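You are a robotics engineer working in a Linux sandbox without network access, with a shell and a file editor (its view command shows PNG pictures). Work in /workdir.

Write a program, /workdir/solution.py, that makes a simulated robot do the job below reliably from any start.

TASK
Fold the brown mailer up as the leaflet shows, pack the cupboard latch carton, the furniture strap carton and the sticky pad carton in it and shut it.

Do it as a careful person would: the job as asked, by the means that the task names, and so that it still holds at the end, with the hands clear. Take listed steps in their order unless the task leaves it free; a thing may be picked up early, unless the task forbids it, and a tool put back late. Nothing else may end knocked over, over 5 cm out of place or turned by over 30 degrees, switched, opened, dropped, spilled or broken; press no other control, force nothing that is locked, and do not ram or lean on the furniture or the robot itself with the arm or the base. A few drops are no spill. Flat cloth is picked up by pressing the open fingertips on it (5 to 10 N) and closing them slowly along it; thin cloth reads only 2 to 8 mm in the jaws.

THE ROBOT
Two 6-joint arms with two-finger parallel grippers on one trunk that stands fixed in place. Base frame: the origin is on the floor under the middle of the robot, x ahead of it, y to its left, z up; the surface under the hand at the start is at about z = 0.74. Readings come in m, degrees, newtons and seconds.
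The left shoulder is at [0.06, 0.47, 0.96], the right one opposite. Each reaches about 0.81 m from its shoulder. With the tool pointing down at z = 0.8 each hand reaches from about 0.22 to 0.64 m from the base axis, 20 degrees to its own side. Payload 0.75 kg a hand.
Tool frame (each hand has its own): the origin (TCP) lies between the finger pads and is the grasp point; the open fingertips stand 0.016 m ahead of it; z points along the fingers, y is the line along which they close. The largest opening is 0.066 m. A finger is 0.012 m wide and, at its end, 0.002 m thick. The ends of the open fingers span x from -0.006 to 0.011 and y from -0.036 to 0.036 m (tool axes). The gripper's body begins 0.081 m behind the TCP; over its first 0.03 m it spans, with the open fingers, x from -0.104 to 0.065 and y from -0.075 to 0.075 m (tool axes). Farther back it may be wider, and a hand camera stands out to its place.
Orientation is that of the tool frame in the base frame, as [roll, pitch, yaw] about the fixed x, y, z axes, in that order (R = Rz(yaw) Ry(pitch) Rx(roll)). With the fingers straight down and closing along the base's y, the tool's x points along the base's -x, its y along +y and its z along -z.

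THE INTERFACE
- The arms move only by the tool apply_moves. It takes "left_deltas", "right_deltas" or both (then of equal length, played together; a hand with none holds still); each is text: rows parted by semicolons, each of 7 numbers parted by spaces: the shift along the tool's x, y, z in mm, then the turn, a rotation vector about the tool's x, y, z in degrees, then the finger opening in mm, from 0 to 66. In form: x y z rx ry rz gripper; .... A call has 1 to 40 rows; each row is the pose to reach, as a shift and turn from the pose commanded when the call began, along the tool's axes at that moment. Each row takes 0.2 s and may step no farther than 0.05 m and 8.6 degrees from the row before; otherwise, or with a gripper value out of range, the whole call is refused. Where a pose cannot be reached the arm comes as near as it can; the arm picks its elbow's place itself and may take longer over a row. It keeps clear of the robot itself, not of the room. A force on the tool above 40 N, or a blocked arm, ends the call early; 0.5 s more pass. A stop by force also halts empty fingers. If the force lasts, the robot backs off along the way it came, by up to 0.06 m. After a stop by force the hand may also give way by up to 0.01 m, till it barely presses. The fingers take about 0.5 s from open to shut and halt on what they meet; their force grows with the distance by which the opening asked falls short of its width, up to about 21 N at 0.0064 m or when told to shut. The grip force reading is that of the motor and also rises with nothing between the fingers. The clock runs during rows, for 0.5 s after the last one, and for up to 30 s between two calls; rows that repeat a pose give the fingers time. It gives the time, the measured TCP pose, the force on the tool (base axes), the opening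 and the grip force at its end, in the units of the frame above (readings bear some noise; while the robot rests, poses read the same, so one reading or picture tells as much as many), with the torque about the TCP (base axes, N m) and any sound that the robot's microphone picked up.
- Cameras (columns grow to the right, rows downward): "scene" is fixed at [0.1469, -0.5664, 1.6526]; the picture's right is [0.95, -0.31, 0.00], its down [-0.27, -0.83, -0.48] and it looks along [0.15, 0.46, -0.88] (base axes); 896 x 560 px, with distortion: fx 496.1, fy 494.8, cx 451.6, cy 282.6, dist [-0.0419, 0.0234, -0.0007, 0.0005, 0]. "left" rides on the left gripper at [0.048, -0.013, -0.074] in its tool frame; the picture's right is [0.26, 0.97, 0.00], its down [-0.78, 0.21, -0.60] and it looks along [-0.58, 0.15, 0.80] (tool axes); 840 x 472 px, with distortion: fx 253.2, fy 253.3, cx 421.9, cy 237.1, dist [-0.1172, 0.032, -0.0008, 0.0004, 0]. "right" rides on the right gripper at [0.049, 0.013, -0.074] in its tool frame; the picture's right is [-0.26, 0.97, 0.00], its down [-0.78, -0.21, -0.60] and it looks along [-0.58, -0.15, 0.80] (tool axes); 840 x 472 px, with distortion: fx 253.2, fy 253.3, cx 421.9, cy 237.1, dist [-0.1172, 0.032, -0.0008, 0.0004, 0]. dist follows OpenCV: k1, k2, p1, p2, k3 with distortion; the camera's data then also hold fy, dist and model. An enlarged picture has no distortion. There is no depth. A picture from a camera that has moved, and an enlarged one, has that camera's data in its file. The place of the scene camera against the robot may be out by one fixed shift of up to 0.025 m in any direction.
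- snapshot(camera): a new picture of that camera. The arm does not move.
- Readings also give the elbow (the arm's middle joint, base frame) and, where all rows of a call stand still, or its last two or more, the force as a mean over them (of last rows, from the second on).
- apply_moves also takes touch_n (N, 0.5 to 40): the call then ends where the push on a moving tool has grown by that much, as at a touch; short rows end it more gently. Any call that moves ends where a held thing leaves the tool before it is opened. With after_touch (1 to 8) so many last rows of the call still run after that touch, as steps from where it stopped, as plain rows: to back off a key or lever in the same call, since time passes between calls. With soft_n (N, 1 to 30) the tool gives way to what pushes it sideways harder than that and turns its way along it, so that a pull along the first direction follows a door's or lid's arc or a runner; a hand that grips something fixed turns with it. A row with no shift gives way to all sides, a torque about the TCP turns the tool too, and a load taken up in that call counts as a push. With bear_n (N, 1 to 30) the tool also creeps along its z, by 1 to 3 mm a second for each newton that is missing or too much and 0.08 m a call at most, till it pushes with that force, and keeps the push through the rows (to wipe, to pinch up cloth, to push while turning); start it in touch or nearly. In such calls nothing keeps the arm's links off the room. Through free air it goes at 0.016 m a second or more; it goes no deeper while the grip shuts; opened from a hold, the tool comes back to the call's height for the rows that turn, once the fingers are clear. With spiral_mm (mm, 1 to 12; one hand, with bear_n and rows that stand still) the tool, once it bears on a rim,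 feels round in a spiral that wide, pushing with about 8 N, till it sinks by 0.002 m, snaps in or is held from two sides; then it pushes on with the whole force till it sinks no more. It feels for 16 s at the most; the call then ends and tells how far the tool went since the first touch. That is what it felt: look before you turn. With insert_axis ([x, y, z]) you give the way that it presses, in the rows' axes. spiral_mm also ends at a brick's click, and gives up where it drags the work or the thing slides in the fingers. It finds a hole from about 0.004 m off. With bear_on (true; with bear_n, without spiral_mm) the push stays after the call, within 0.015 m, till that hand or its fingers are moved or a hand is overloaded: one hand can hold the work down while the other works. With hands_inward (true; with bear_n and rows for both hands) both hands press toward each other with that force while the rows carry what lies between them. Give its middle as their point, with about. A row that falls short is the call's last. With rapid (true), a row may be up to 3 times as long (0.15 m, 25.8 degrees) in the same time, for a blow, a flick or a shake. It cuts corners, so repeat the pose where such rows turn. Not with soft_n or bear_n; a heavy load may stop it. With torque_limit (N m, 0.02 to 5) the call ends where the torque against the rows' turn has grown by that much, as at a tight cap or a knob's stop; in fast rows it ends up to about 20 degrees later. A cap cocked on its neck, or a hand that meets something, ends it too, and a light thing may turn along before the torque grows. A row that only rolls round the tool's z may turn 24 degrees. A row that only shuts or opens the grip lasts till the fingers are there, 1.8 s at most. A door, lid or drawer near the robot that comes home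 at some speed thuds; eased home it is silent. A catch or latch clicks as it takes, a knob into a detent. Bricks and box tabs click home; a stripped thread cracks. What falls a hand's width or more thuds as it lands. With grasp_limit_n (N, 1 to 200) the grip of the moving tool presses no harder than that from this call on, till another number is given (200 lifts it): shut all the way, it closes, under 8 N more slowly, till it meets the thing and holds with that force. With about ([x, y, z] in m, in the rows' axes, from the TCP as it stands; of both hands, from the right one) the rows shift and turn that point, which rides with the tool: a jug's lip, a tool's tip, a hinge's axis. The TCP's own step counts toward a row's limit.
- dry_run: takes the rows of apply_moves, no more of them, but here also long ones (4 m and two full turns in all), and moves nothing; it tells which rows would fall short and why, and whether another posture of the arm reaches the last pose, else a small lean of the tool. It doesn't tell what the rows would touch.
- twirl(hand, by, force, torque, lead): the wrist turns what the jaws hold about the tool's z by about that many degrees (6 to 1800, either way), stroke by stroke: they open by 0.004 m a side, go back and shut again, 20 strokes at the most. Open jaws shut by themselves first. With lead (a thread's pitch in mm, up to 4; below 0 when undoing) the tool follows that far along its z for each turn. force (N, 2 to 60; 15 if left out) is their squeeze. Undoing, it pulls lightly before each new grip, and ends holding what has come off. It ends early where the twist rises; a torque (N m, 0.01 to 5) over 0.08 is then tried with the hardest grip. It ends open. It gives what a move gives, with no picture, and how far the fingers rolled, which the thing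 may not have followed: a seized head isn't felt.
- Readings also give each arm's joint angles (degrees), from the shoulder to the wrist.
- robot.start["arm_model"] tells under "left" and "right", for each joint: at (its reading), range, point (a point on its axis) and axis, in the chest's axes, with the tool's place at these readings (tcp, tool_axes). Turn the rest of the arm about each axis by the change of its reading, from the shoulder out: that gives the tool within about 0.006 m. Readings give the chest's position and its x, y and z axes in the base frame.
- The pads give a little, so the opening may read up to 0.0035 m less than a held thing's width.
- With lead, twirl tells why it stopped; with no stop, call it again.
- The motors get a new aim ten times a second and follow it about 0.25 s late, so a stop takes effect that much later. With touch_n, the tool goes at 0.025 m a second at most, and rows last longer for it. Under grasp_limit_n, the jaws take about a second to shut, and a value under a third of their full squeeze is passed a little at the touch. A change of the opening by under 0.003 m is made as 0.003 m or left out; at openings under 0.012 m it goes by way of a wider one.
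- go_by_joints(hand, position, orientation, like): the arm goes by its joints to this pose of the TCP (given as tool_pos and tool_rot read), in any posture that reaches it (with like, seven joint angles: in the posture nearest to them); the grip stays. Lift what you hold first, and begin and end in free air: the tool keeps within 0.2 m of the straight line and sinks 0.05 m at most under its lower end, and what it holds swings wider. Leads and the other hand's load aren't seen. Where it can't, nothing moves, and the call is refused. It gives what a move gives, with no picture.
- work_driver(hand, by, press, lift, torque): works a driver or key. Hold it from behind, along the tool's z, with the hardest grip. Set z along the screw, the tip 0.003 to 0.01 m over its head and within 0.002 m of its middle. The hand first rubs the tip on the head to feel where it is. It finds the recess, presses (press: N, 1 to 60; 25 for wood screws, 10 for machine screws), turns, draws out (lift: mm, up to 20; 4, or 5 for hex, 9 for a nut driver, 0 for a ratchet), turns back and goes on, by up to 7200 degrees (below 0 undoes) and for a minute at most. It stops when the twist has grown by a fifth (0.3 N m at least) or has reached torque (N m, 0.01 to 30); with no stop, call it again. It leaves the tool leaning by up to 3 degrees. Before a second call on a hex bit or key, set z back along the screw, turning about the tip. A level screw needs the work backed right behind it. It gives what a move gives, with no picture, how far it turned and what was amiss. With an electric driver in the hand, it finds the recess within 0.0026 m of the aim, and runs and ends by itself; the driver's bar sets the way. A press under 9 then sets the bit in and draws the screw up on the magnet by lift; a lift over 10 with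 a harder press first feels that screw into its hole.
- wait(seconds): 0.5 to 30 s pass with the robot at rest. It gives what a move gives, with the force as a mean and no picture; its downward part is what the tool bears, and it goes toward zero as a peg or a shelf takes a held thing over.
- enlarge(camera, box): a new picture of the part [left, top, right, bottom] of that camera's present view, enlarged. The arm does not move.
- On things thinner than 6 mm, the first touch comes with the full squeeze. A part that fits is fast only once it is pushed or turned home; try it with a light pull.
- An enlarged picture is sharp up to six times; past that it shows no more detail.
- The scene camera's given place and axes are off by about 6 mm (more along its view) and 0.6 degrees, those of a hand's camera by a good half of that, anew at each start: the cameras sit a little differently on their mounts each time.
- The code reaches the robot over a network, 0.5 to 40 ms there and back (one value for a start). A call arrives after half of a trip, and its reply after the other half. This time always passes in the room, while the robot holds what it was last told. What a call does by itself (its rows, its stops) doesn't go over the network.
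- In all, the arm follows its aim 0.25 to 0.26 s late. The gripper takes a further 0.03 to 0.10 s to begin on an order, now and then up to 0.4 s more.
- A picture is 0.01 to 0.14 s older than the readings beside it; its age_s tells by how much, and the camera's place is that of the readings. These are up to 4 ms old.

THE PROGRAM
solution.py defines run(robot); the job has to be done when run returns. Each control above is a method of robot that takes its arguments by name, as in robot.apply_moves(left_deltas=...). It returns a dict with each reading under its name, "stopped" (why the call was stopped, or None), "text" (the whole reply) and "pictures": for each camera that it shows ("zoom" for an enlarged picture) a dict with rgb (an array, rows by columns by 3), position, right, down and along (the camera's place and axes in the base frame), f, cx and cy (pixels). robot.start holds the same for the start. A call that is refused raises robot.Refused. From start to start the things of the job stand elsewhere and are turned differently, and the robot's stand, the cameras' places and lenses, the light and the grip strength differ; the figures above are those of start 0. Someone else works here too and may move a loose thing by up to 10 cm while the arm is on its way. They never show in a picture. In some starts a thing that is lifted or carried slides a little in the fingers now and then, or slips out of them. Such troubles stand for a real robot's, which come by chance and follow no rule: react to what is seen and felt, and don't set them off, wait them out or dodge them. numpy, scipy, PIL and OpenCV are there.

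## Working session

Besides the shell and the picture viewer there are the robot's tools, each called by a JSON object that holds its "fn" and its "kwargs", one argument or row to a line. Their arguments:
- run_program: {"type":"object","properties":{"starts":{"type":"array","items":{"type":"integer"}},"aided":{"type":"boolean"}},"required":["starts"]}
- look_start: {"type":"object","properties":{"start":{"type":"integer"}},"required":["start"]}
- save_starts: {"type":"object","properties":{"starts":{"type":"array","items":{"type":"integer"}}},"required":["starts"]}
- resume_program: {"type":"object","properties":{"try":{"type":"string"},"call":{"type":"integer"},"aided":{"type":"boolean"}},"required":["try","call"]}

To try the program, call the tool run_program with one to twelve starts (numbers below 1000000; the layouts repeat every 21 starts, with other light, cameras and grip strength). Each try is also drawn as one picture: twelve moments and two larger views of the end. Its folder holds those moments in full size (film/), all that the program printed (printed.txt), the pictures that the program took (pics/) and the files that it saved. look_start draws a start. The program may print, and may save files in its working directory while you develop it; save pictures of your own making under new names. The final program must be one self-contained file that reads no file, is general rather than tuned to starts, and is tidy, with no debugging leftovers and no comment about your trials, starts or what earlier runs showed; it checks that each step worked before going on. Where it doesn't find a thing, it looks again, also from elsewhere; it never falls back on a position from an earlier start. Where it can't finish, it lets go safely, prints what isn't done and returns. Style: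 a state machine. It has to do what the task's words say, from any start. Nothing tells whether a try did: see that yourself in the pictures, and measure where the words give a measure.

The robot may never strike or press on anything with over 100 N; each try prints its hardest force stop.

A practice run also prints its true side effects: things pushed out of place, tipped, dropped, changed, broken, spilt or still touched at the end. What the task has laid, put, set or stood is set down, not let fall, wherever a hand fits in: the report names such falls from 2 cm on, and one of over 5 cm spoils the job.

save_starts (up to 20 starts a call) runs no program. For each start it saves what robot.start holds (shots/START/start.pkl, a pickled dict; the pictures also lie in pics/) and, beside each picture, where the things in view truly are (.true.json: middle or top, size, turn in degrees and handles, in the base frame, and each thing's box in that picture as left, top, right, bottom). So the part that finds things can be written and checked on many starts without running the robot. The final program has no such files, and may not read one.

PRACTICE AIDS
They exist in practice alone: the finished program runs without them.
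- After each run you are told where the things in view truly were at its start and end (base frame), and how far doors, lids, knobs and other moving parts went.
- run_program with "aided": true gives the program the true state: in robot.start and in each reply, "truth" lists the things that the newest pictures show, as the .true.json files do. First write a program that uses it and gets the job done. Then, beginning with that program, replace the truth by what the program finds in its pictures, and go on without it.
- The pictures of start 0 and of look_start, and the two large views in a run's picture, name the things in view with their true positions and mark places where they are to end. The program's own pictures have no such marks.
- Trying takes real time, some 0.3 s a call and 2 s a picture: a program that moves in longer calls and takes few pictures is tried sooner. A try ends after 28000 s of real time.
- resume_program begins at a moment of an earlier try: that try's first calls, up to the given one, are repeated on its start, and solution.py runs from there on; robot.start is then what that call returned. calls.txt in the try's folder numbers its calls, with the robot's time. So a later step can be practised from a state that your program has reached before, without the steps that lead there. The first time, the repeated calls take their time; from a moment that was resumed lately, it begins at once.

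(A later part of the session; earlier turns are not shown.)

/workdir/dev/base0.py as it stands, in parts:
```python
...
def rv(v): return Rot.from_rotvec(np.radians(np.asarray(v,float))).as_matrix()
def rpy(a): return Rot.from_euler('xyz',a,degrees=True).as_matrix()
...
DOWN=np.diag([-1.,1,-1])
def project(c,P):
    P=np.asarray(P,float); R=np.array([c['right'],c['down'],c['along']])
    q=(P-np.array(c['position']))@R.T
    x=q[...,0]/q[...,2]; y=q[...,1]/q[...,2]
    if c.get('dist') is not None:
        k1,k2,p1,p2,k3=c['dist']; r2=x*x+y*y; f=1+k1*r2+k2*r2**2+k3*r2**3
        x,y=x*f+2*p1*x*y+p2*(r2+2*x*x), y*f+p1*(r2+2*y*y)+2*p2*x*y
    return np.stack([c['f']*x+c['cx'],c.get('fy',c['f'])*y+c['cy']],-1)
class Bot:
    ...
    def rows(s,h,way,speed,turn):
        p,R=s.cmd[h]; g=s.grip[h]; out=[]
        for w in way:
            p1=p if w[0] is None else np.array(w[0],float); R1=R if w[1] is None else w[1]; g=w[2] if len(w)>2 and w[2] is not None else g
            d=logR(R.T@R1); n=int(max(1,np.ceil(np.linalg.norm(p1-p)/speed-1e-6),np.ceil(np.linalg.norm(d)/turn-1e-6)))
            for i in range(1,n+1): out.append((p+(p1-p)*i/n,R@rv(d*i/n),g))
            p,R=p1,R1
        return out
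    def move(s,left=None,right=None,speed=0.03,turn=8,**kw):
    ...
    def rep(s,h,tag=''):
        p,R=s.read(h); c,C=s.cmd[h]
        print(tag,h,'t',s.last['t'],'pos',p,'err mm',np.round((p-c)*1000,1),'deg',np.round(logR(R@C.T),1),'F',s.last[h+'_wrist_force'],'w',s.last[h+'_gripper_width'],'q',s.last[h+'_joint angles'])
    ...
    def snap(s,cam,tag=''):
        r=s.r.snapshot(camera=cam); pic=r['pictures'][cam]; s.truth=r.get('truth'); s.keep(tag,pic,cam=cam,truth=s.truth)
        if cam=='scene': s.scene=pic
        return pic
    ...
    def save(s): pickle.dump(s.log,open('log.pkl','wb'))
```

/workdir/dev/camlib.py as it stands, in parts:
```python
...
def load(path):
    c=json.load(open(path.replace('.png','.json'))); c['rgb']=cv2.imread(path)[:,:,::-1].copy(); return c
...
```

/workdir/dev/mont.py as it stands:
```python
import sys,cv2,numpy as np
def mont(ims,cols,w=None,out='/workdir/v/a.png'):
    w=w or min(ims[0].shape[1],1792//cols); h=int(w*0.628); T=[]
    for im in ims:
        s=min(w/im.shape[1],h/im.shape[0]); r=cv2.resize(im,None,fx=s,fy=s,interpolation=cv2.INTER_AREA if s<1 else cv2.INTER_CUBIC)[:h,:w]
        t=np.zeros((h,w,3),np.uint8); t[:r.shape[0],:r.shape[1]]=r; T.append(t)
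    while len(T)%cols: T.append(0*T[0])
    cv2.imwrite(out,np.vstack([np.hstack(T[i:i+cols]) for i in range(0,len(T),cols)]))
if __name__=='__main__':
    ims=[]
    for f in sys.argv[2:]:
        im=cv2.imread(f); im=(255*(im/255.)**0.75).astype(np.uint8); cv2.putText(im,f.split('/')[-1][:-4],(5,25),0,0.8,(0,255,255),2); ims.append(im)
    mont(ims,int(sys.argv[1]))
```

View /workdir/v/a.png

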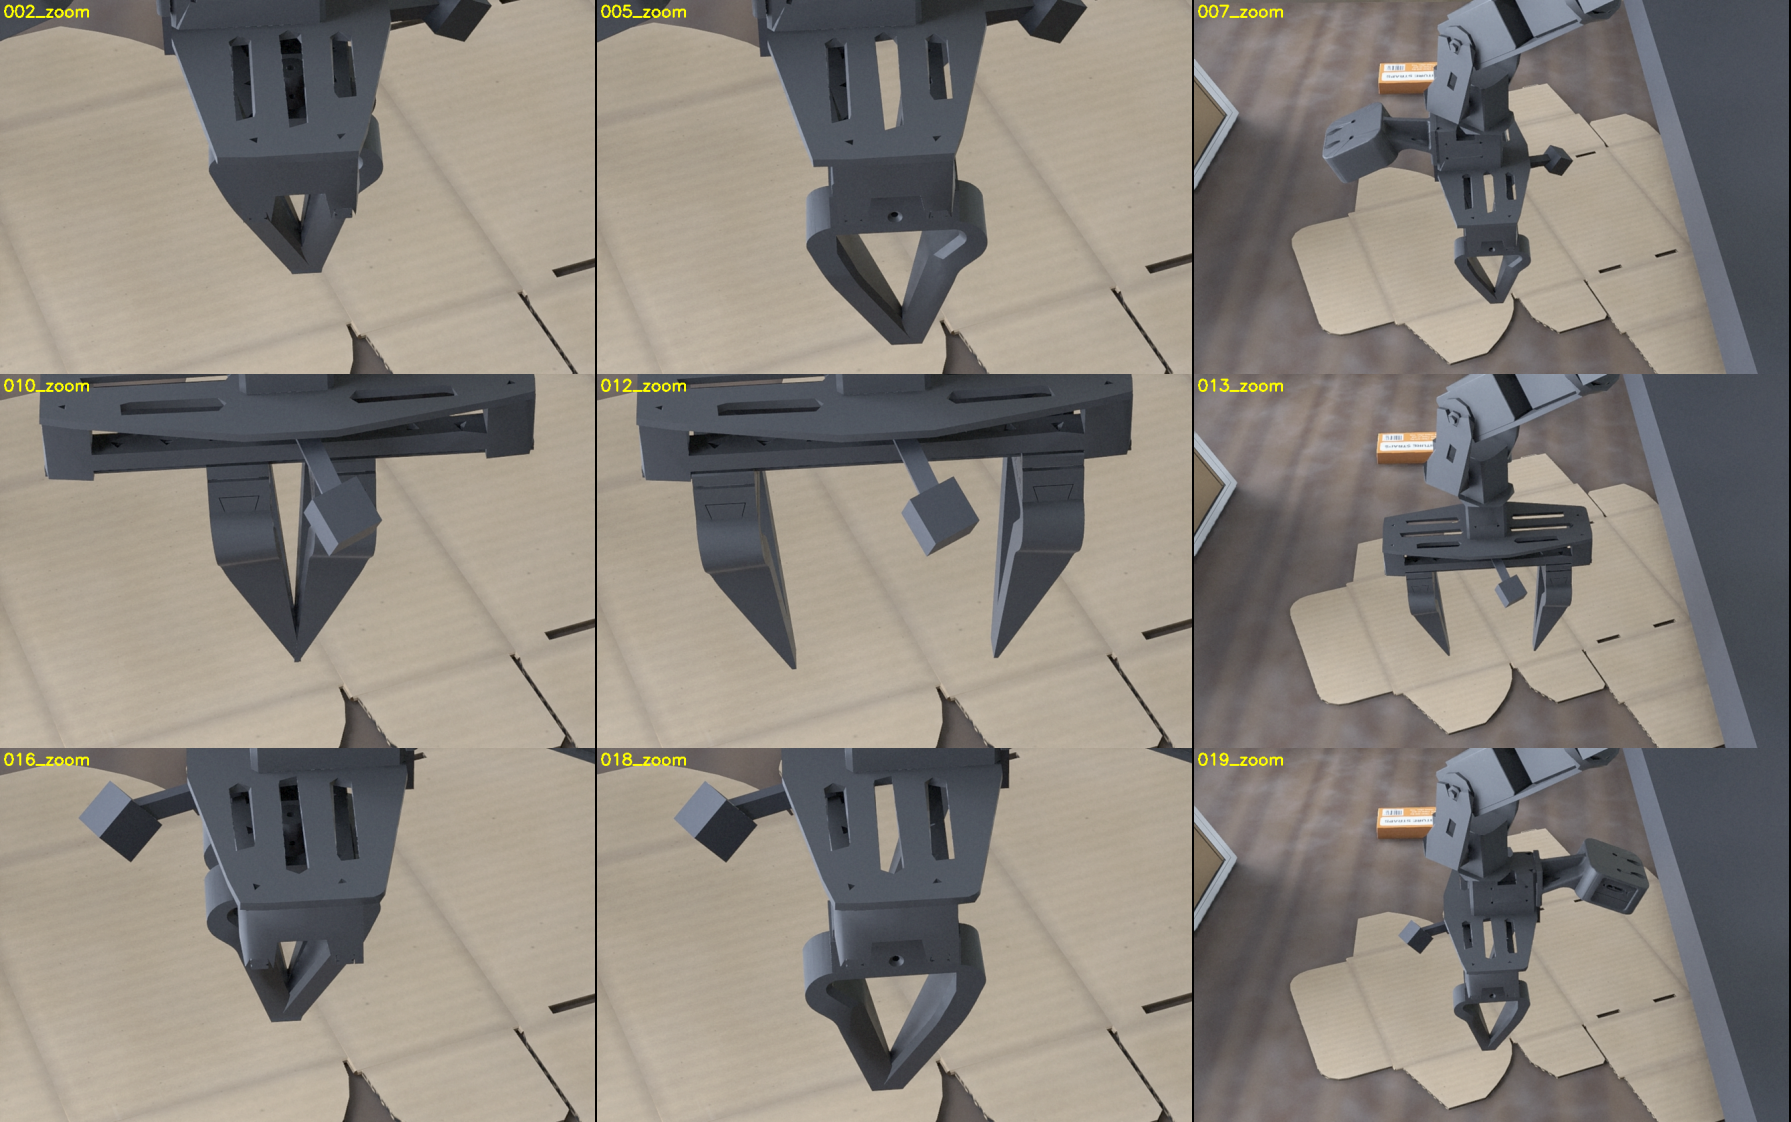

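```bash
cd /workdir; cat > dev/e1.py <<'E'
def run(robot):
    b=Bot(robot)
    rng=np.random.default_rng(1)
    for h,s in (('left',1),('right',-1)):
        o='right' if h=='left' else 'left'
        b.move(**{o:[([0.3,-s*0.4,0.98],DOWN,66)]})
        for yaw,tilt,p in [(0,0,(0.3,0.05,0.9)),(-60,0,(0.3,0.1,0.86)),(-60,20,(0.33,0.05,0.86)),(-90,0,(0.33,0.1,0.82)),(-90,30,(0.33,0.05,0.80)),(-90,45,(0.33,0.1,0.78)),(-60,45,(0.33,0.02,0.79)),(-60,0,(0.3,0.0,0.78)),(-30,0,(0.26,0.05,0.78)),(-120,0,(0.40,0.1,0.80)),(-170,0,(0.40,0.06,0.80)),(-90,10,(0.32,-0.05,0.78)),(-90,10,(0.32,0.12,0.78)),(-90,10,(0.32,0.02,0.78)),(-90,10,(0.32,0.02,0.85))]:
            R=rv([0,0,s*yaw])@rv([0,-tilt,0])@DOWN
            b.move(**{h:[(np.array(p)*[1,s,1],R,66),(None,None)]}); b.rep(h)
            b.snap(h)
        b.move(**{h:[([0.3,s*0.4,0.98],DOWN,66)]})
    b.save()
E
cat dev/base0.py dev/e1.py > solution.py
```

```text
(no output)
```

{"fn": "run_program", "kwargs": {
  "starts": [18]
}}

```text
start 18: the program ran to its end; ended at 61 s after 64 calls; force stops 0; side effects: none; picture: runs/004_start18/film.png
truly, at the start (base frame, m): brown mailer middle [0.294, 0.024, 0.741], turned -80.0 degrees; cupboard latch carton middle [0.302, 0.382, 0.748], turned -118.0 degrees; brown mailer inside top [0.298, 0.025, 0.743], turned -80.0 degrees; furniture strap carton middle [0.252, -0.408, 0.748], turned -127.0 degrees; sticky pad carton middle [0.496, -0.275, 0.748], turned -67.0 degrees; brown mailer right inner wall middle [0.328, -0.176, 0.741], turned to 0.0 degrees (shut 90.0, open 0.0); brown mailer right wall top middle [0.321, -0.139, 0.741], turned to 0.0 degrees (shut 90.0, open 0.0); brown mailer back wall middle [0.384, 0.039, 0.741], turned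 to -0.0 degrees (shut 90.0, open 0.0); brown mailer left back ear middle [0.363, 0.153, 0.741], turned to 0.0 degrees (shut 90.0, open 0.0); brown mailer right outer wall middle [0.315, -0.102, 0.741], turned to -0.0 degrees (shut 90.0, open 0.0); brown mailer left outer wall middle [0.273, 0.15, 0.741], turned to -0.0 degrees (shut 90.0, open 0.0); brown mailer right back ear middle [0.401, -0.074, 0.741], turned to 0.0 degrees (shut 90.0, open 0.0); brown mailer lid middle [0.472, 0.054, 0.741], turned to -0.0 degrees (shut 90.0, open 0.0); brown mailer left wall top middle [0.266, 0.188, 0.741], turned to 0.0 degrees (shut 90.0, open 0.0); brown mailer left lid wing middle [0.454, 0.16, 0.741], turned to 0.0 degrees (shut 90.0, open 0.0); brown mailer front wall middle [0.204, 0.009, 0.741], turned to 0.0 degrees (shut 90.0, open 0.0)
truly, at the end (base frame, m): brown mailer middle [0.273, 0.019, 0.742], turned -82.0 degrees; cupboard latch carton middle [0.302, 0.382, 0.748], turned -118.0 degrees; brown mailer inside top [0.277, 0.02, 0.743], turned -82.0 degrees; furniture strap carton middle [0.252, -0.408, 0.748], turned -127.0 degrees; sticky pad carton middle [0.496, -0.275, 0.748], turned -67.0 degrees; brown mailer front wall middle [0.183, 0.007, 0.742], turned to 0.0 degrees (shut 90.0, open 0.0); brown mailer left outer wall middle [0.256, 0.146, 0.741], turned to -0.0 degrees (shut 90.0, open 0.0); brown mailer left wall top middle [0.251, 0.184, 0.741], turned to 0.0 degrees (shut 90.0, open 0.0); brown mailer left inner wall middle [0.246, 0.221, 0.742], turned to 0.0 degrees (shut 90.0, open 0.0); brown mailer right front ear middle [0.2, -0.107, 0.742], turned to 0.0 degrees (shut 90.0, open 0.0); brown mailer left back ear middle [0.347, 0.145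, 0.742], turned to 0.0 degrees (shut 90.0, open 0.0); brown mailer right outer wall middle [0.29, -0.108, 0.742], turned to 0.0 degrees (shut 90.0, open 0.0); brown mailer back wall middle [0.364, 0.031, 0.742], turned to 0.0 degrees (shut 90.0, open 0.0); brown mailer right wall top middle [0.295, -0.145, 0.742], turned to -0.0 degrees (shut 90.0, open 0.0); brown mailer right inner wall middle [0.3, -0.182, 0.742], turned to 0.0 degrees (shut 90.0, open 0.0); brown mailer right back ear middle [0.377, -0.083, 0.742], turned to 0.0 degrees (shut 90.0, open 0.0)
truly, parts that move: brown mailer right inner wall turns from 90 (shut) to 0 (open) degrees: 0 at the start, 0 to 0 on the way, 0 at the end; brown mailer right wall top turns from 90 (shut) to 0 (open) degrees: 0 at the start, 0 to 0 on the way, -0 at the end; brown mailer back wall turns from 90 (shut) to 0 (open) degrees: -0 at the start, -0 to -0 on the way, 0 at the end; brown mailer left back ear turns from 90 (shut) to 0 (open) degrees: 0 at the start, 0 to 0 on the way, 0 at the end; brown mailer right outer wall turns from 90 (shut) to 0 (open) degrees: -0 at the start, -0 to -0 on the way, 0 at the end; brown mailer left outer wall turns from 90 (shut) to 0 (open) degrees: -0 at the start, -0 to -0 on the way, -0 at the end; brown mailer right back ear turns from 90 (shut) to 0 (open) degrees: 0 at the start, 0 to 0 on the way, 0 at the end; brown mailer lid turns from 90 (shut) to 0 (open) degrees: -0 at the start, -0 to -0 on the way, -0 at the end
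ht t 34.5 pos [ 0.3001 -0.0512  0.9017] err mm [ 0.1 -1.2  1.7] deg [-0.1 -0.3  0.3] F [-3.0, -5.6, 0.0] w 0.0661 q [60.3, 28.9, 0.0, 79.0, -0.2, 72.0, 60.0]
 right t 36.8 pos [ 0.3    -0.1002  0.8528] err mm [ 0.  -0.2 -7.2] deg [-1.1  0.4  0.1] F [3.7, 6.0, -1.8] w 0.0661 q [57.1, 26.1, 0.0, 94.1, -0.2, 60.9, -2.9]
 right t 38.2 pos [ 0.3297 -0.0511  0.8522] err mm [-0.3 -1.1 -7.8] deg [-1.1  0.2  0.3] F [3.6, 5.3, -2.0] w 0.0661 q [56.9, 25.4, 0.0, 97.8, 1.1, 37.8, -4.2]
 right t 40.0 pos [ 0.3302 -0.1002  0.8228] err mm [ 0.2 -0.2  2.8] deg [ 0.3 -0.3 -0.2] F [-3.5, -3.2, 1.8] w 0.0661 q [53.9, 31.0, 0.0, 92.2, -0.1, 56.4, -36.0]
 right t 41.6 pos [ 0.331  -0.0481  0.8042] err mm [1.  1.9 4.2] deg [ 0.  -0.5  0.1] F [0.4, 1.5, 2.3] w 0.0661 q [50.0, 31.0, 0.0, 103.4, 42.1, 28.1, -74.9]
 right t 42.8 pos [ 0.3342 -0.0979  0.7851] err mm [4.2 2.1 5.1] deg [ 0.2 -0.8 -0.1] F [1.5, 1.7, 0.5] w 0.0661 q [40.2, 31.2, 0.0, 118.7, 95.3, 32.5, -136.4]
 right t 44.4 pos [ 0.3285 -0.0196  0.7927] err mm [-1.5  0.4  2.7] deg [ 0.8  1.6 -1.6] F [-2.1, -3.5, 2.4] w 0.0661 q [58.8, 32.6, 0.0, 112.6, 174.6, 10.2, -173.2]
 right t 46.0 pos [ 0.3138 -0.0093  0.7849] err mm [13.8 -9.3  4.9] deg [12.3 -9.7 -0.1] F [-1.5, -5.4, 1.0] w 0.0661 q [62.2, 38.4, 0.0, 88.6, 175.4, -37.7, -174.4]
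 right t 47.6 pos [ 0.2783 -0.0575  0.7627] err mm [ 18.3  -7.5 -17.3] deg [11.5 -9.7  1.2] F [2.5, 4.8, -1.4] w 0.0659 q [63.5, 33.3, 0.0, 104.5, 173.0, -27.7, -142.0]
 right t 49.1 pos [ 0.3113 -0.0772  0.7656] err mm [-88.7  22.8 -34.4] deg [ 14.7  -2.5 -62.8] F [1.0, 1.5, -3.6] w 0.0661 q [58.4, 33.1, 0.0, 103.9, 175.1, -29.2, -174.5]
 right t 49.9 pos [ 0.3114 -0.0769  0.7661] err mm [-88.6 -16.9 -33.9] deg [  16.1    4.5 -112.5] F [0.5, 0.1, -3.8] w 0.0661 q [58.4, 33.1, 0.0, 103.9, 175.2, -29.2, -174.5]
 right t 52.8 pos [ 0.4451 -0.0388  0.7876] err mm [125.1 -88.8   7.6] deg [  17.5    5.3 -111.6] F [-3.7, -5.1, 1.6] w 0.0661 q [51.6, 45.9, 0.0, 74.6, 165.3, -42.2, -95.4]
 right t 54.8 pos [0.29   0.0269 0.7676] err mm [-30.  146.9 -12.4] deg [  16.9    4.7 -111.7] F [0.8, 0.9, -0.8] w 0.0661 q [70.7, 45.4, 0.0, 80.0, 157.4, -43.4, -70.7]
 right t 56.4 pos [ 0.3819 -0.0176  0.7694] err mm [ 61.9   2.4 -10.6] deg [  16.     4.3 -112.3] F [0.4, -0.6, -1.3] w 0.0661 q [59.0, 45.4, 0.0, 79.3, 161.2, -41.6, -84.4]
 right t 57.8 pos [ 0.372  -0.0267  0.8363] err mm [ 52.   -6.7 -13.7] deg [  16.6    4.7 -112.2] F [2.8, 6.6, -2.6] w 0.0661 q [59.4, 35.9, 0.0, 82.8, 162.9, -46.8, -86.4]
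```

```bash
cd /workdir; head -16 runs/004_start18/printed.txt; cd runs/004_start18/pics; python3 /workdir/dev/mont.py 3 $(ls 0*_left.png | sed -n '2p;3p;5p;6p;7p;9p;11p;12p;15p')
```

```text
 left t 3.9 pos [0.3014 0.049  0.9073] err mm [ 1.4 -1.   7.3] deg [-0.5 -0.3 -0. ] F [0.8, -1.6, 1.7] w 0.0661 q [60.1, 28.7, 0.0, 78.2, 0.0, 72.4, 60.1]
 left t 6.3 pos [0.2997 0.0992 0.8546] err mm [-0.3 -0.8 -5.4] deg [ 0.6  0.3 -0.3] F [3.0, -4.8, -2.7] w 0.0661 q [57.1, 25.8, 0.0, 94.2, -0.1, 60.8, -3.2]
 left t 7.7 pos [0.3293 0.0499 0.8552] err mm [-0.7 -0.1 -4.8] deg [ 0.9  0.3 -0.1] F [3.4, -5.2, -0.9] w 0.0661 q [57.0, 25.1, 0.0, 97.6, 1.4, 38.2, -4.3]
 left t 9.5 pos [0.3285 0.0991 0.8225] err mm [-1.5 -0.9  2.5] deg [-0.5 -0.1  0.1] F [-3.9, 4.2, 0.1] w 0.0661 q [54.0, 31.0, 0.0, 92.2, 0.3, 56.4, -36.1]
 left t 11.1 pos [0.33   0.0474 0.8042] err mm [ 0.  -2.6  4.2] deg [-0.3 -0.2 -0.4] F [2.3, -2.0, 0.4] w 0.0661 q [50.0, 31.1, 0.0, 103.3, 43.0, 28.4, -75.8]
 left t 12.2 pos [0.3342 0.097  0.7857] err mm [ 4.2 -3.   5.7] deg [-0.4 -0.9 -0.1] F [0.0, -0.4, 1.0] w 0.0661 q [40.3, 31.2, 0.0, 118.7, 95.7, 32.6, -136.9]
 left t 13.9 pos [0.3284 0.0201 0.7936] err mm [-1.6  0.1  3.6] deg [-1.2  1.7  2. ] F [-1.2, 4.4, 2.0] w 0.0661 q [58.8, 32.5, 0.0, 112.8, 174.9, 10.4, -173.0]
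 left t 15.5 pos [0.3125 0.0098 0.7863] err mm [12.5  9.8  6.3] deg [-12.4  -9.7   0.5] F [-2.7, 4.5, 1.0] w 0.0661 q [62.3, 38.2, 0.0, 88.9, 175.2, -37.6, -173.8]
 left t 17.1 pos [0.2771 0.0575 0.7642] err mm [ 17.1   7.5 -15.8] deg [-11.8  -9.9  -1.5] F [3.0, -3.9, -1.0] w 0.0661 q [63.7, 33.0, 0.0, 104.9, 172.7, -27.4, -141.7]
 left t 18.5 pos [0.3106 0.0772 0.7668] err mm [-89.4 -22.8 -33.2] deg [-15.   -2.2  63.6] F [-0.3, -0.7, -3.5] w 0.0661 q [58.4, 32.8, 0.0, 104.2, 175.5, -28.9, -173.9]
 left t 19.2 pos [0.3108 0.077  0.7672] err mm [-89.2  17.  -32.8] deg [-16.3   4.9 113.3] F [-0.2, -0.2, -4.1] w 0.0661 q [58.4, 32.8, 0.0, 104.2, 175.5, -28.9, -173.9]
 left t 22.2 pos [0.4438 0.0384 0.7887] err mm [123.8  88.4   8.7] deg [-17.6   5.4 111.5] F [-5.0, 6.1, 1.2] w 0.0661 q [51.7, 45.6, 0.0, 74.8, 165.4, -42.2, -95.4]
 left t 24.2 pos [ 0.2908 -0.0279  0.7704] err mm [ -29.2 -147.9   -9.6] deg [-17.6   5.  111.5] F [1.2, -2.2, -0.7] w 0.0661 q [70.7, 45.0, 0.0, 80.2, 157.0, -43.0, -70.4]
 left t 25.8 pos [0.3805 0.0169 0.7728] err mm [60.5 -3.1 -7.2] deg [-16.3   4.3 112.1] F [-0.6, 1.7, -0.7] w 0.0661 q [59.2, 44.8, 0.0, 79.7, 161.0, -41.6, -84.2]
 left t 27.2 pos [0.372  0.0267 0.8386] err mm [ 52.    6.7 -11.4] deg [-16.9   4.8 112. ] F [3.9, -6.1, -1.9] w 0.0661 q [59.4, 35.5, 0.0, 83.1, 162.8, -46.6, -86.4]
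 right t 34.5 pos [ 0.3001 -0.0512  0.9017] err mm [ 0.1 -1.2  1.7] deg [-0.1 -0.3  0.3] F [-3.0, -5.6, 0.0] w 0.0661 q [60.3, 28.9, 0.0, 79.0, -0.2, 72.0, 60.0]
```

View /workdir/v/a.png

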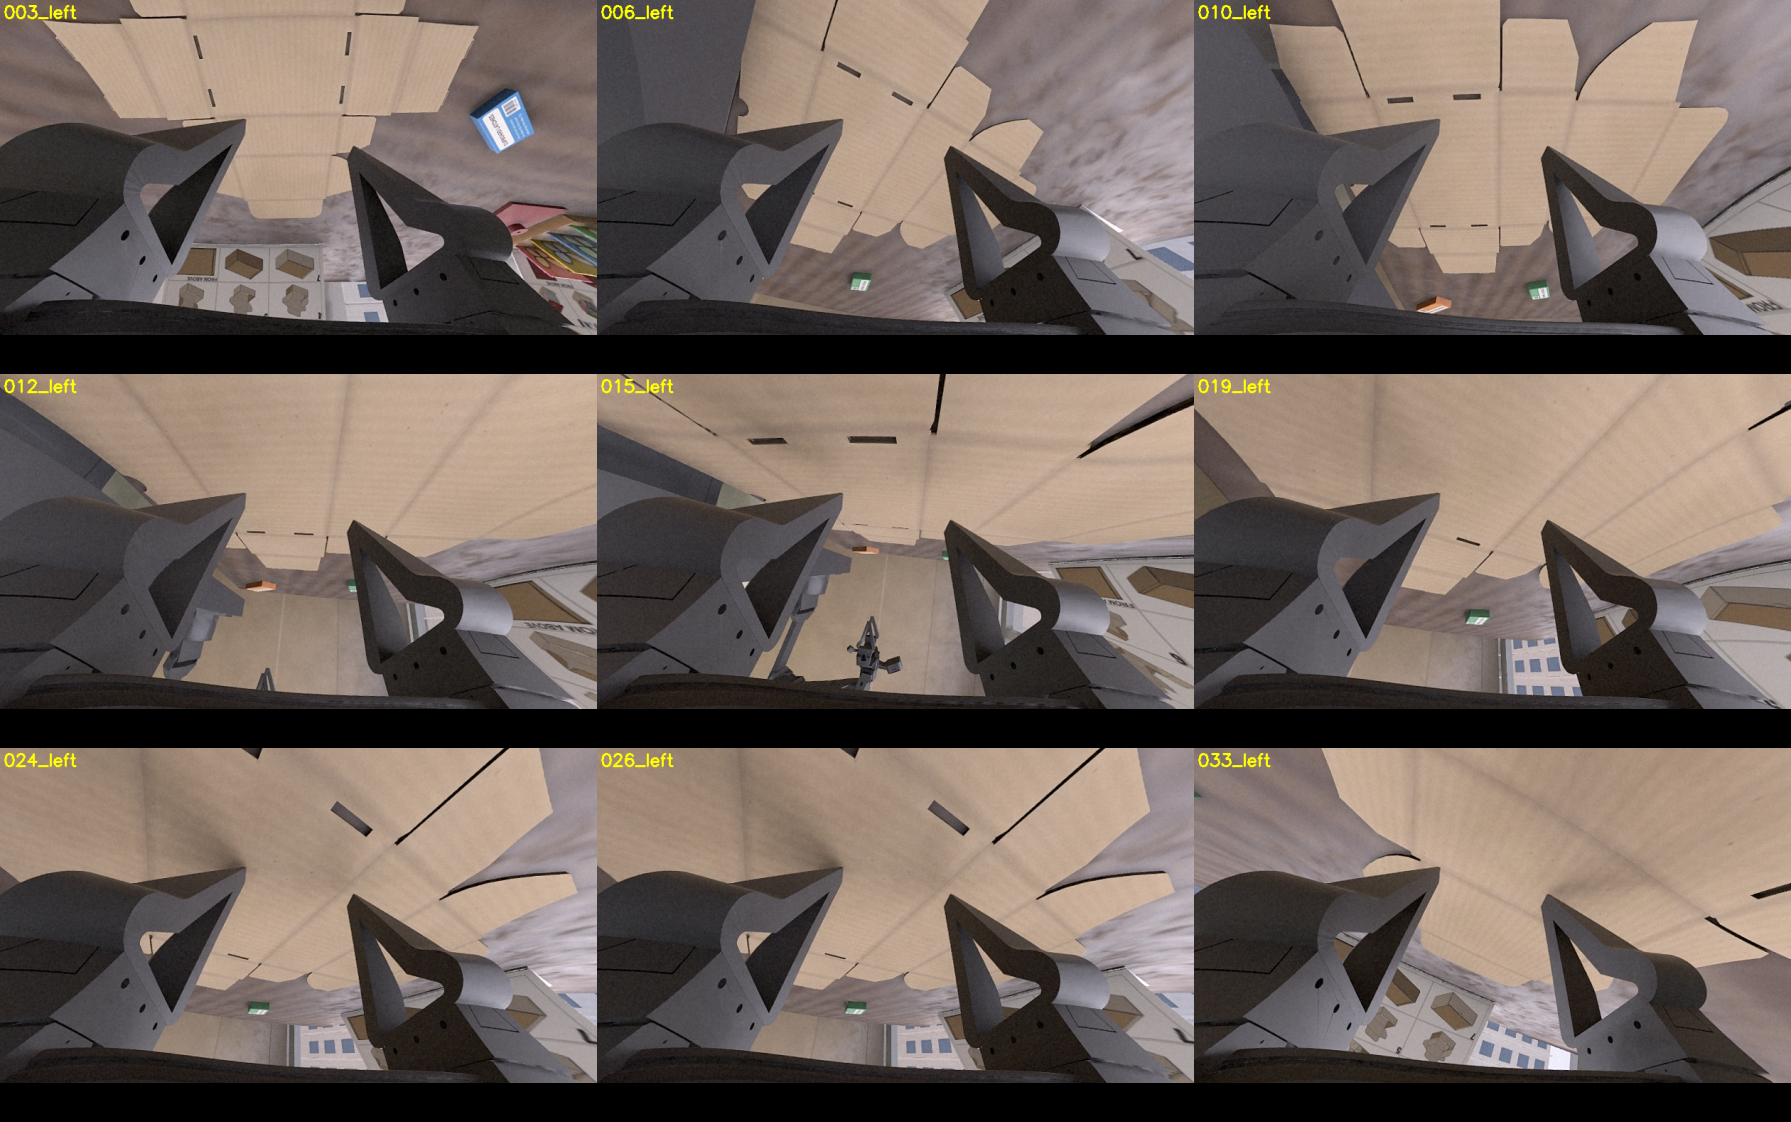

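```bash
cd /workdir; cat > dev/pnp0.py <<'E'
import numpy as np, cv2, pickle, sys
sys.path.insert(0,'/workdir/dev')
from base0 import *
from scipy.ndimage import map_coordinates
half=[(-115,0),(-117.5,7),(-125.4,10.5),(-125.4,90.7),(-123.1,90.7),(-121.7,116),(-107.9,141.5),(-63,141.5),(-59.6,138),(-59.6,93),(-57.9,96),(-57.9,163.5),(-53.6,163.5),(-51,234.8),(51,234.8),(53.6,163.5),(57.9,163.5),(57.9,96),(59.6,93),(59.6,138),(63,141.5),(107.9,141.5),(121.7,116),(123.1,90.7),(125.8,90.7),(125.8,82.5),(128.5,82.5),(129,90),(132.5,100),(146,119),(160,131.5),(174,141),(207.3,141),(228,82.5),(235.3,82.5),(235.3,77),(278,77),(288,74),(295,67),(297.5,57),(297.5,0)]
def outline(step=4):
    H=np.array(half,float); P=np.vstack([H,(H*[1,-1])[::-1][1:]])
    polys=[P]
    for su in (1,-1):
        for sv in (1,-1):
            q=np.array([(17.8,83.7),(41.3,83.7),(41.3,88.5),(17.8,88.5),(17.8,83.7)])*[su,sv]
            polys.append(q if su*sv>0 else q[::-1])
    pts=[];nr=[]
    for P in polys:
        for a,b in zip(P[:-1],P[1:]):
            L=np.linalg.norm(b-a)
            if L<4.5: continue
            n=max(1,int(L/step)); t=(b-a)/L
            for k in range(n):
                p=a+(b-a)*(k+.5)/n
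                if abs(p[1])>234 and 17<abs(p[0])<42: continue
                pts.append(p); nr.append([-t[1],t[0]])
    return np.array(pts)/1000,np.array(nr)
PT,NR=outline()
def tan(rgb):
    f=cv2.GaussianBlur(rgb.astype(np.float32),(0,0),0.7)
    return f[...,0]*.6+f[...,1]*1.0-f[...,2]*1.1
def moved(c,x):
    R=rv(np.degrees(x[3:])); d=dict(c); d['position']=np.array(c['position'])+x[:3]
    for k in ('right','down','along'): d[k]=R@np.array(c[k])
    return d
def fit(c,pose,draw=None):
    x0,y0,th=pose; M=rv([0,0,np.degrees(th)])[:2,:2]
    P=np.c_[PT@M.T+[x0,y0],np.full(len(PT),0.7428)]; N=np.c_[NR@M.T,np.zeros(len(PT))]
    T=np.cross(N,[0,0,1]); F=tan(c['rgb']); h,w=F.shape; x=np.zeros(6)
    hi=np.percentile(F,97)
    for rad in (30,30,22,16,12,8,6,4,3,3,3):
        cc=moved(c,x); u=project(cc,P); t=project(cc,P+T*1e-4)-u; t/=np.linalg.norm(t,axis=1)[:,None]; n=np.c_[-t[:,1],t[:,0]]
        n*=np.sign(np.sum(n*(project(cc,P+N*1e-4)-u),1))[:,None]
        q=(P-cc['position'])@np.array([cc['right'],cc['down'],cc['along']]).T
        ok=(q[:,2]>0.02)&(np.hypot(q[:,0],q[:,1])<2.3*q[:,2])&(u[:,0]>3)&(u[:,0]<w-4)&(u[:,1]>3)&(u[:,1]<h-4)
        s=np.arange(-rad-2,rad+2.01,.5); S=u[ok,None]+n[ok,None]*s[None,:,None]
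        v=map_coordinates(F,[S[...,1],S[...,0]],order=1,mode='nearest')
        g=(v[:,2:-6]-v[:,6:-2])*(v[:,:-8]>0.7*hi); s=s[4:-4]
        k=np.argmax(g*np.exp(-(s/rad)**2*.7),1); k=np.clip(k,1,len(s)-2); i=np.arange(len(k))
        den=g[i,k-1]-2*g[i,k]+g[i,k+1]; d=s[k]+.5*np.clip(.5*(g[i,k-1]-g[i,k+1])/np.where(den<0,den,-1e9),-1,1)
        good=g[i,k]>0.12*hi
        idx=np.where(ok)[0][good]; d=d[good]
        J=np.stack([np.sum((project(moved(c,x+1e-5*e),P[idx])-u[idx])*n[idx],1)/1e-5 for e in np.eye(6)],1)
        pri=np.array([1/.01]*3+[1/.06]*3)**2; dx=np.zeros(6)
        for it in range(8):
            r=d-J@dx; sg=max(.5,rad/5); W=1/(1+(r/sg)**2)**(1 if it<3 else 2)/sg**2
            Hs=(J*W[:,None]).T@J+np.diag(pri); dx=np.linalg.solve(Hs,(J*W[:,None]).T@d-pri*x)
        x+=dx
    if draw is not None:
        im=c['rgb'][:,:,::-1].copy()
        for p in project(moved(c,x),P)[ok]: cv2.circle(im,tuple(int(a) for a in p*8),8,(0,0,255),-1,cv2.LINE_AA,3)
        draw.append(im)
    return x,(abs(r)<1).sum(),len(r),np.sqrt(np.mean(r[abs(r)<1.5]**2)),np.sqrt(np.diag(np.linalg.inv(Hs)))
if __name__=='__main__':
    from mont import mont
    poses=np.load('/workdir/poses.npy'); D=[]
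    for s in range(20):
        d=pickle.load(open(f'/workdir/shots/{s}/start.pkl','rb'))
        for h in ('left',):
            c=d['pictures'][h]; R=rpy(d[h+'_tool_rot']); p=np.array(d[h+'_tool_pos'])
            x,n,m,rms,sd=fit(c,poses[s]); dR=rv(np.degrees(x[3:]))
            print(s,h,np.round(R.T@(c['position']-p)*1000,1),np.round(R.T@c['along'],3),n,m,'%.2f'%rms,'tcp',np.round((c['position']+x[:3]+dR@(p-c['position'])-p)*1000,1),np.round(np.degrees(x[3:]),1),np.round(sd[:3]*1000,1))
    for e in pickle.load(open('/workdir/runs/004_start18/log.pkl','rb'))[:9]:
        h=e['cam']; c=e['pic']; p=np.array(e['read'][h+'_tool_pos'])
        x,n,m,rms,sd=fit(c,poses[18],D); dR=rv(np.degrees(x[3:]))
        print(h,n,m,'%.2f'%rms,'tcp',np.round((c['position']+x[:3]+dR@(p-c['position'])-p)*1000,1),np.round(np.degrees(x[3:]),1),np.round(sd[:3]*1000,1),e['read'][h+'_joint angles'])
    mont(D[:6],3)
E
python3 dev/pnp0.py
```

```text
0 left [ 48.6 -12.7 -74. ] [-0.576  0.151  0.803] 234 237 0.37 tcp [-0.3  5.2  3.7] [-0.3  2.4  4.3] [0.8 0.5 0.3]
1 left [ 48.5 -13.1 -74.2] [-0.577  0.154  0.802] 252 255 0.31 tcp [  7.7   7.2 -11.4] [ 3.3  0.8 -0.1] [0.9 0.6 0.3]
2 left [ 48.9 -12.8 -74.1] [-0.577  0.153  0.802] 285 305 0.46 tcp [ 5.7 -0.7 -2.1] [ 4.2 -5.   6.4] [0.9 0.7 0.4]
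3 left [ 48.6 -12.7 -74.1] [-0.576  0.153  0.803] 329 330 0.34 tcp [ 2.1  0.3 -6.4] [ 1.7 -0.5 -1. ] [0.6 0.5 0.3]
4 left [ 48.7 -12.6 -74.5] [-0.578  0.154  0.801] 329 331 0.36 tcp [ 1.5  1.7 -0.2] [-0.3  1.3 -2.2] [0.3 0.4 0.2]
5 left [ 48.6 -13.  -74.3] [-0.576  0.152  0.803] 370 393 0.42 tcp [-1.2  1.9 -3.3] [-1.4  0.3 -0.4] [0.7 0.8 0.4]
6 left [ 48.9 -12.9 -74.3] [-0.577  0.152  0.803] 322 323 0.35 tcp [1.2 2.7 0.6] [ 1.   0.4 -0.2] [0.3 0.4 0.2]
7 left [ 48.5 -13.  -74.6] [-0.577  0.153  0.802] 293 300 0.30 tcp [ 1.3 -3.4 -7. ] [-0.5  0.6  1.9] [0.5 0.3 0.2]
8 left [ 49.2 -13.5 -73.7] [-0.577  0.153  0.802] 344 359 0.43 tcp [-1.5 -1.5  0.2] [-0.8 -2.7  1.8] [0.5 0.5 0.3]
9 left [ 48.7 -12.9 -74.6] [-0.577  0.153  0.802] 354 362 0.37 tcp [ 1.6  8.1 -1.3] [ 2.2  2.5 -0.8] [0.5 0.5 0.3]
10 left [ 48.5 -13.1 -74.4] [-0.576  0.153  0.803] 374 391 0.39 tcp [-2.5 -2.5 -3.1] [ 0.1 -1.8  1.2] [0.5 0.6 0.3]
11 left [ 48.8 -12.9 -74.4] [-0.576  0.153  0.803] 295 297 0.34 tcp [-0.   0.9 -3.3] [0.8 1.5 1.4] [0.8 0.7 0.4]
12 left [ 48.2 -12.7 -73.9] [-0.576  0.153  0.803] 343 347 0.36 tcp [-5.6  0.6  3.9] [ 1.8 -0.6  2.8] [0.6 0.7 0.3]
13 left [ 48.5 -12.8 -74.3] [-0.577  0.151  0.802] 152 156 0.25 tcp [-1.2 -3.  -0.2] [ 3.8 -2.3 -1.9] [1.3 0.5 0.3]
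14 left [ 48.2 -13.2 -74.6] [-0.576  0.153  0.803] 352 375 0.42 tcp [ 3.   0.5 -6.1] [-0.5  0.5 -5.2] [0.5 0.6 0.2]
15 left [ 48.5 -13.  -74.3] [-0.576  0.153  0.803] 224 225 0.35 tcp [ 3.3 -0.   1.2] [ 1.8 -1.9  1.3] [0.9 0.5 0.5]
16 left [ 48.8 -12.8 -74.3] [-0.577  0.155  0.802] 318 340 0.47 tcp [-3.7 -8.9 -9.6] [ 1.4 -4.   0.8] [0.8 0.7 0.4]
17 left [ 48.7 -12.7 -74.3] [-0.577  0.151  0.803] 357 372 0.44 tcp [ 2.3  0.6 -1.4] [ 1.3  0.1 -4. ] [0.6 0.5 0.4]
18 left [ 47.4 -12.7 -73.1] [-0.577  0.152  0.802] 326 326 0.29 tcp [-4.6  1.5  4.2] [ 2.8 -2.  -4.4] [0.5 0.6 0.3]
19 left [ 48.7 -12.6 -74.5] [-0.576  0.153  0.803] 361 369 0.38 tcp [-6.3 -0.1  7.8] [-2.6  3.  -0.2] [0.5 0.5 0.3]
left 375 379 0.33 tcp [-3.2  3.   4.2] [ 2.7 -2.3 -5.4] [0.2 0.2 0.1] [60.1, 28.7, 0.0, 78.2, 0.0, 72.4, 60.1]
left 313 317 0.31 tcp [0.4 6.4 5.8] [ 2.6 -1.5 -5.9] [0.2 0.2 0.1] [57.1, 25.8, 0.0, 94.2, -0.1, 60.8, -3.2]
left 252 264 0.35 tcp [-3.3  8.3  2.4] [ 3.  -2.5 -5.9] [0.2 0.4 0.2] [57.0, 25.1, 0.0, 97.6, 1.4, 38.2, -4.3]
left 376 383 0.34 tcp [2.1 7.5 6.2] [ 2.5 -1.2 -6. ] [0.1 0.1 0.1] [54.0, 31.0, 0.0, 92.2, 0.3, 56.4, -36.1]
left 190 196 0.31 tcp [-4.2  9.8 -0.3] [ 1.9 -2.5 -6.4] [0.5 0.3 0.3] [50.0, 31.1, 0.0, 103.3, 43.0, 28.4, -75.8]
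left 224 239 0.38 tcp [-7.3  6.3 -0.8] [ 0.6 -3.1 -6.2] [0.1 0.1 0.1] [40.3, 31.2, 0.0, 118.7, 95.7, 32.6, -136.9]
left 226 229 0.30 tcp [-8.2  3.2  1.3] [ 1.7 -4.3 -5.8] [0.4 0.3 0.2] [58.8, 32.5, 0.0, 112.8, 174.9, 10.4, -173.0]
left 171 175 0.31 tcp [0.2 3.3 4.9] [ 1.3 -3.1 -6.4] [0.2 0.4 0.2] [62.3, 38.2, 0.0, 88.9, 175.2, -37.6, -173.8]
left 232 252 0.50 tcp [-0.3 -2.5  5. ] [ 1.1 -3.  -6.5] [0.1 0.1 0.1] [63.7, 33.0, 0.0, 104.9, 172.7, -27.4, -141.7]
```

View /workdir/v/a.png

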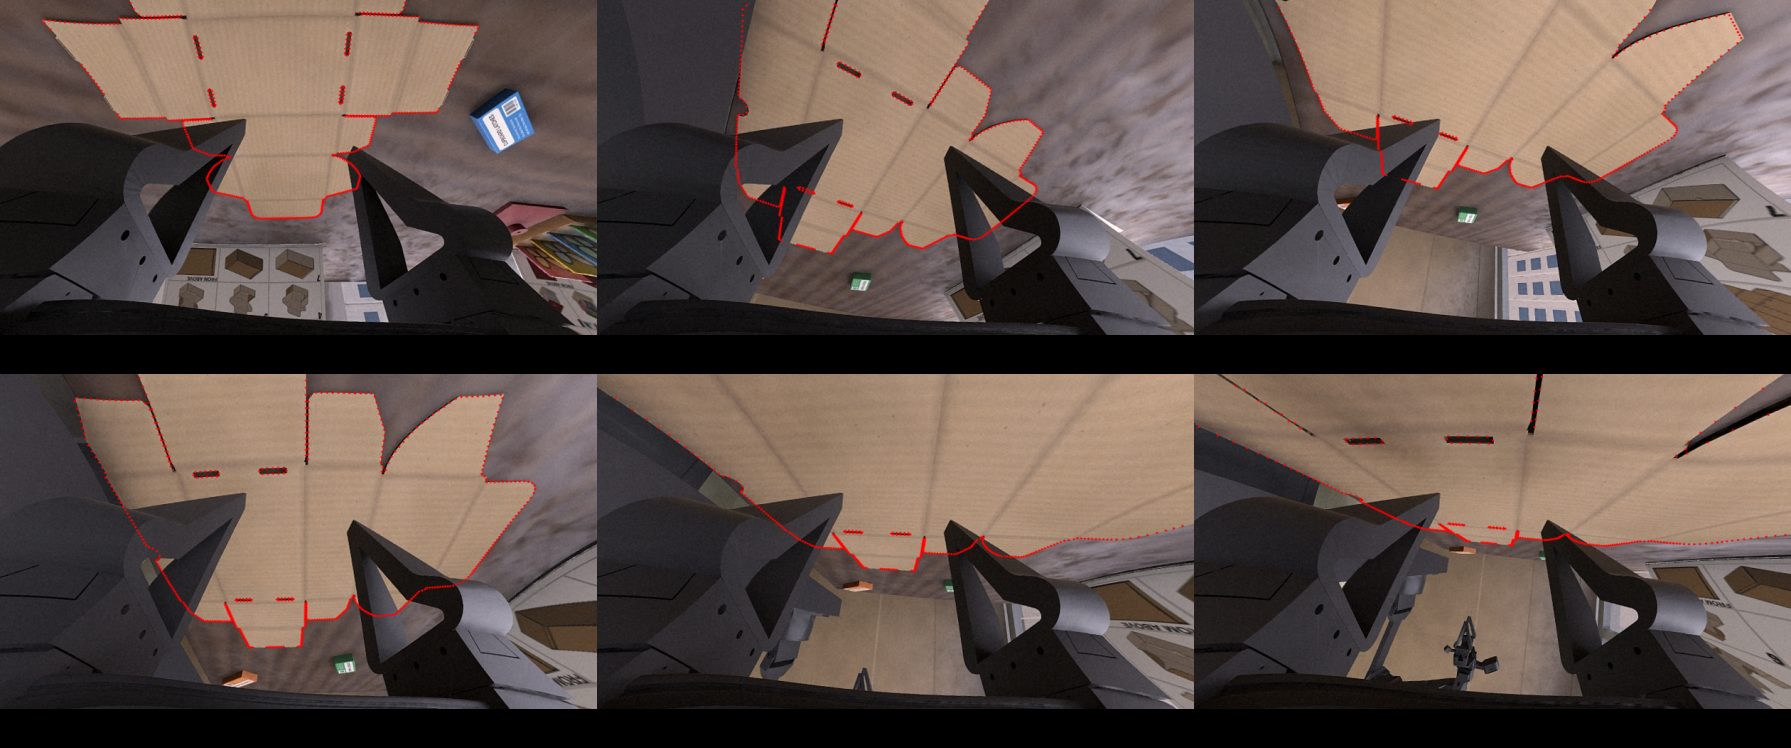

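```bash
cd /workdir; cat >> dev/base0.py <<'E'
SG={'left':1,'right':-1}
R0=np.array([[0,0,1.],[0,1,0],[-1,0,0]])
def Rx(a): c,s=np.cos(np.radians(a)),np.sin(np.radians(a)); return np.array([[1,0,0],[0,c,-s],[0,s,c]])
def Ry(a): c,s=np.cos(np.radians(a)),np.sin(np.radians(a)); return np.array([[c,0,s],[0,1,0],[-s,0,c]])
def Rz(a): c,s=np.cos(np.radians(a)),np.sin(np.radians(a)); return np.array([[c,-s,0],[s,c,0],[0,0,1]])
def fk(h,q,full=False):
    s=SG[h]; S=np.array([.06,.47*s,.96]); A=Rz(-s*q[0]); B=A@Ry(q[1]); E=S+B@[.05955,0,.3]; C=B@Ry(q[2]-90); W=E+C@[.3,0,0]
    D=C@Rx(-s*q[3]); F=D@Ry(q[4]); G=F@Rx(-s*q[5]); p=W+G@[.1998,0,0]
    if full: return p,G@R0,[S,S,E,W,W,W],[-s*A[:,2],A[:,1],A[:,1],-s*C[:,0],D[:,1],-s*F[:,0]]
    return p,G@R0
def ik(h,p,R):
    s=SG[h]; W=p-R[:,2]*.1998-[.06,.47*s,.96]; q0=-s*np.degrees(np.arctan2(W[1],W[0])); r=np.hypot(W[0],W[1]); d=np.linalg.norm(W); a=np.hypot(.05955,.3); b=.3
    if d>a+b-1e-4: return None
    up=np.arctan2(W[2],r)+np.arccos((a*a+d*d-b*b)/(2*a*d)); q1=np.degrees(np.arctan2(.3,.05955)-up)
    pitch=np.degrees(np.arctan2(a*np.sin(up)-W[2],r-a*np.cos(up))); q2=pitch+90-q1
    M=(Rz(-s*q0)@Ry(pitch)).T@R@R0.T
    q4=np.degrees(np.arccos(np.clip(M[0,0],-1,1))); q3=-s*np.degrees(np.arctan2(M[1,0],-M[2,0])); q5=-s*np.degrees(np.arctan2(M[0,1],M[0,2]))
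    return np.array([q0,q1,q2,q3,q4,q5])
def q6(r,h): q=r[h+'_joint angles']; return np.array(q[:2]+q[3:]) if isinstance(q,list) else np.delete(q,2)
E
cat > dev/e1.py <<'E'
def run(robot):
    b=Bot(robot)
    rng=np.random.default_rng(1)
    b.move(right=[([0.3,-0.4,0.98],DOWN,66)])
    h='left'
    t0=time.time()
    b.move(left=[([0.33,0.08,0.85],Rz(-60)@DOWN,66)]); b.rep(h)
    for k in range(3): b.last=robot.wait(seconds=1); b.rep(h)
    for d in [(0,0,-2)]*5+[(0,0,2)]*6+[(2,0,0)]*4+[(-2,0,0)]*4+[(0,2,0)]*4+[(0,-2,0)]*4:
        b.move(left=[(b.cmd[h][0]+np.array(d)/1000,None)]); b.rep(h,str(d))
    print('real',time.time()-t0)
    n=0
    while n<36:
        p=np.array([rng.uniform(.27,.45),rng.uniform(-.04,.2),rng.uniform(.8,.92)])
        R=rv([rng.uniform(-30,10),rng.uniform(-25,25),0])@Rz(rng.uniform(-190,60))@DOWN
        ok=True; q=None
        for a,A,g in b.rows(h,[(p,R)],.03,8):
            q1=ik(h,a,A)
            if q1 is None or q1[4]<18 or q1[2]<35 or abs(q1[5])>160 or abs(q1[3])>130 or (q is not None and abs(q1-q).max()>30): ok=False;break
            q=q1
        if not ok: continue
        n+=1
        b.move(left=[(p,R),(None,None)]); b.snap(h)
        if 'short' in b.last['text']: print(b.last['text'])
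    print('real',time.time()-t0)
    b.save()
E
cat dev/base0.py dev/e1.py > solution.py; python3 - <<'E'
import sys; sys.path.insert(0,'dev')
from base0 import *
d=pickle.load(open('shots/2/start.pkl','rb'))
for h in SG:
    q=q6(d,h); print(fk(h,q)[0],d[h+'_tool_pos'],ik(h,np.array(d[h+'_tool_pos']),rpy(d[h+'_tool_rot'])),q)
    q=np.array([30,20,100,40,50,-70.]); print(ik(h,*fk(h,q)))
E
```

```text
[0.2772 0.079  1.053 ] [0.2779, 0.079, 1.0529] [60.8508 18.6056 66.1635  0.0423 96.1734 60.5515] [60.9 18.5 66.3  0.1 96.1 60.6]
[ 30.  20. 100.  40.  50. -70.]
[ 0.3246 -0.2629  1.0689] [0.3245, -0.263, 1.0685] [37.9792 -3.9593 93.0264  0.1141 91.731  37.8794] [38.  -4.  93.   0.1 91.7 37.9]
[ 30.  20. 100.  40.  50. -70.]
```

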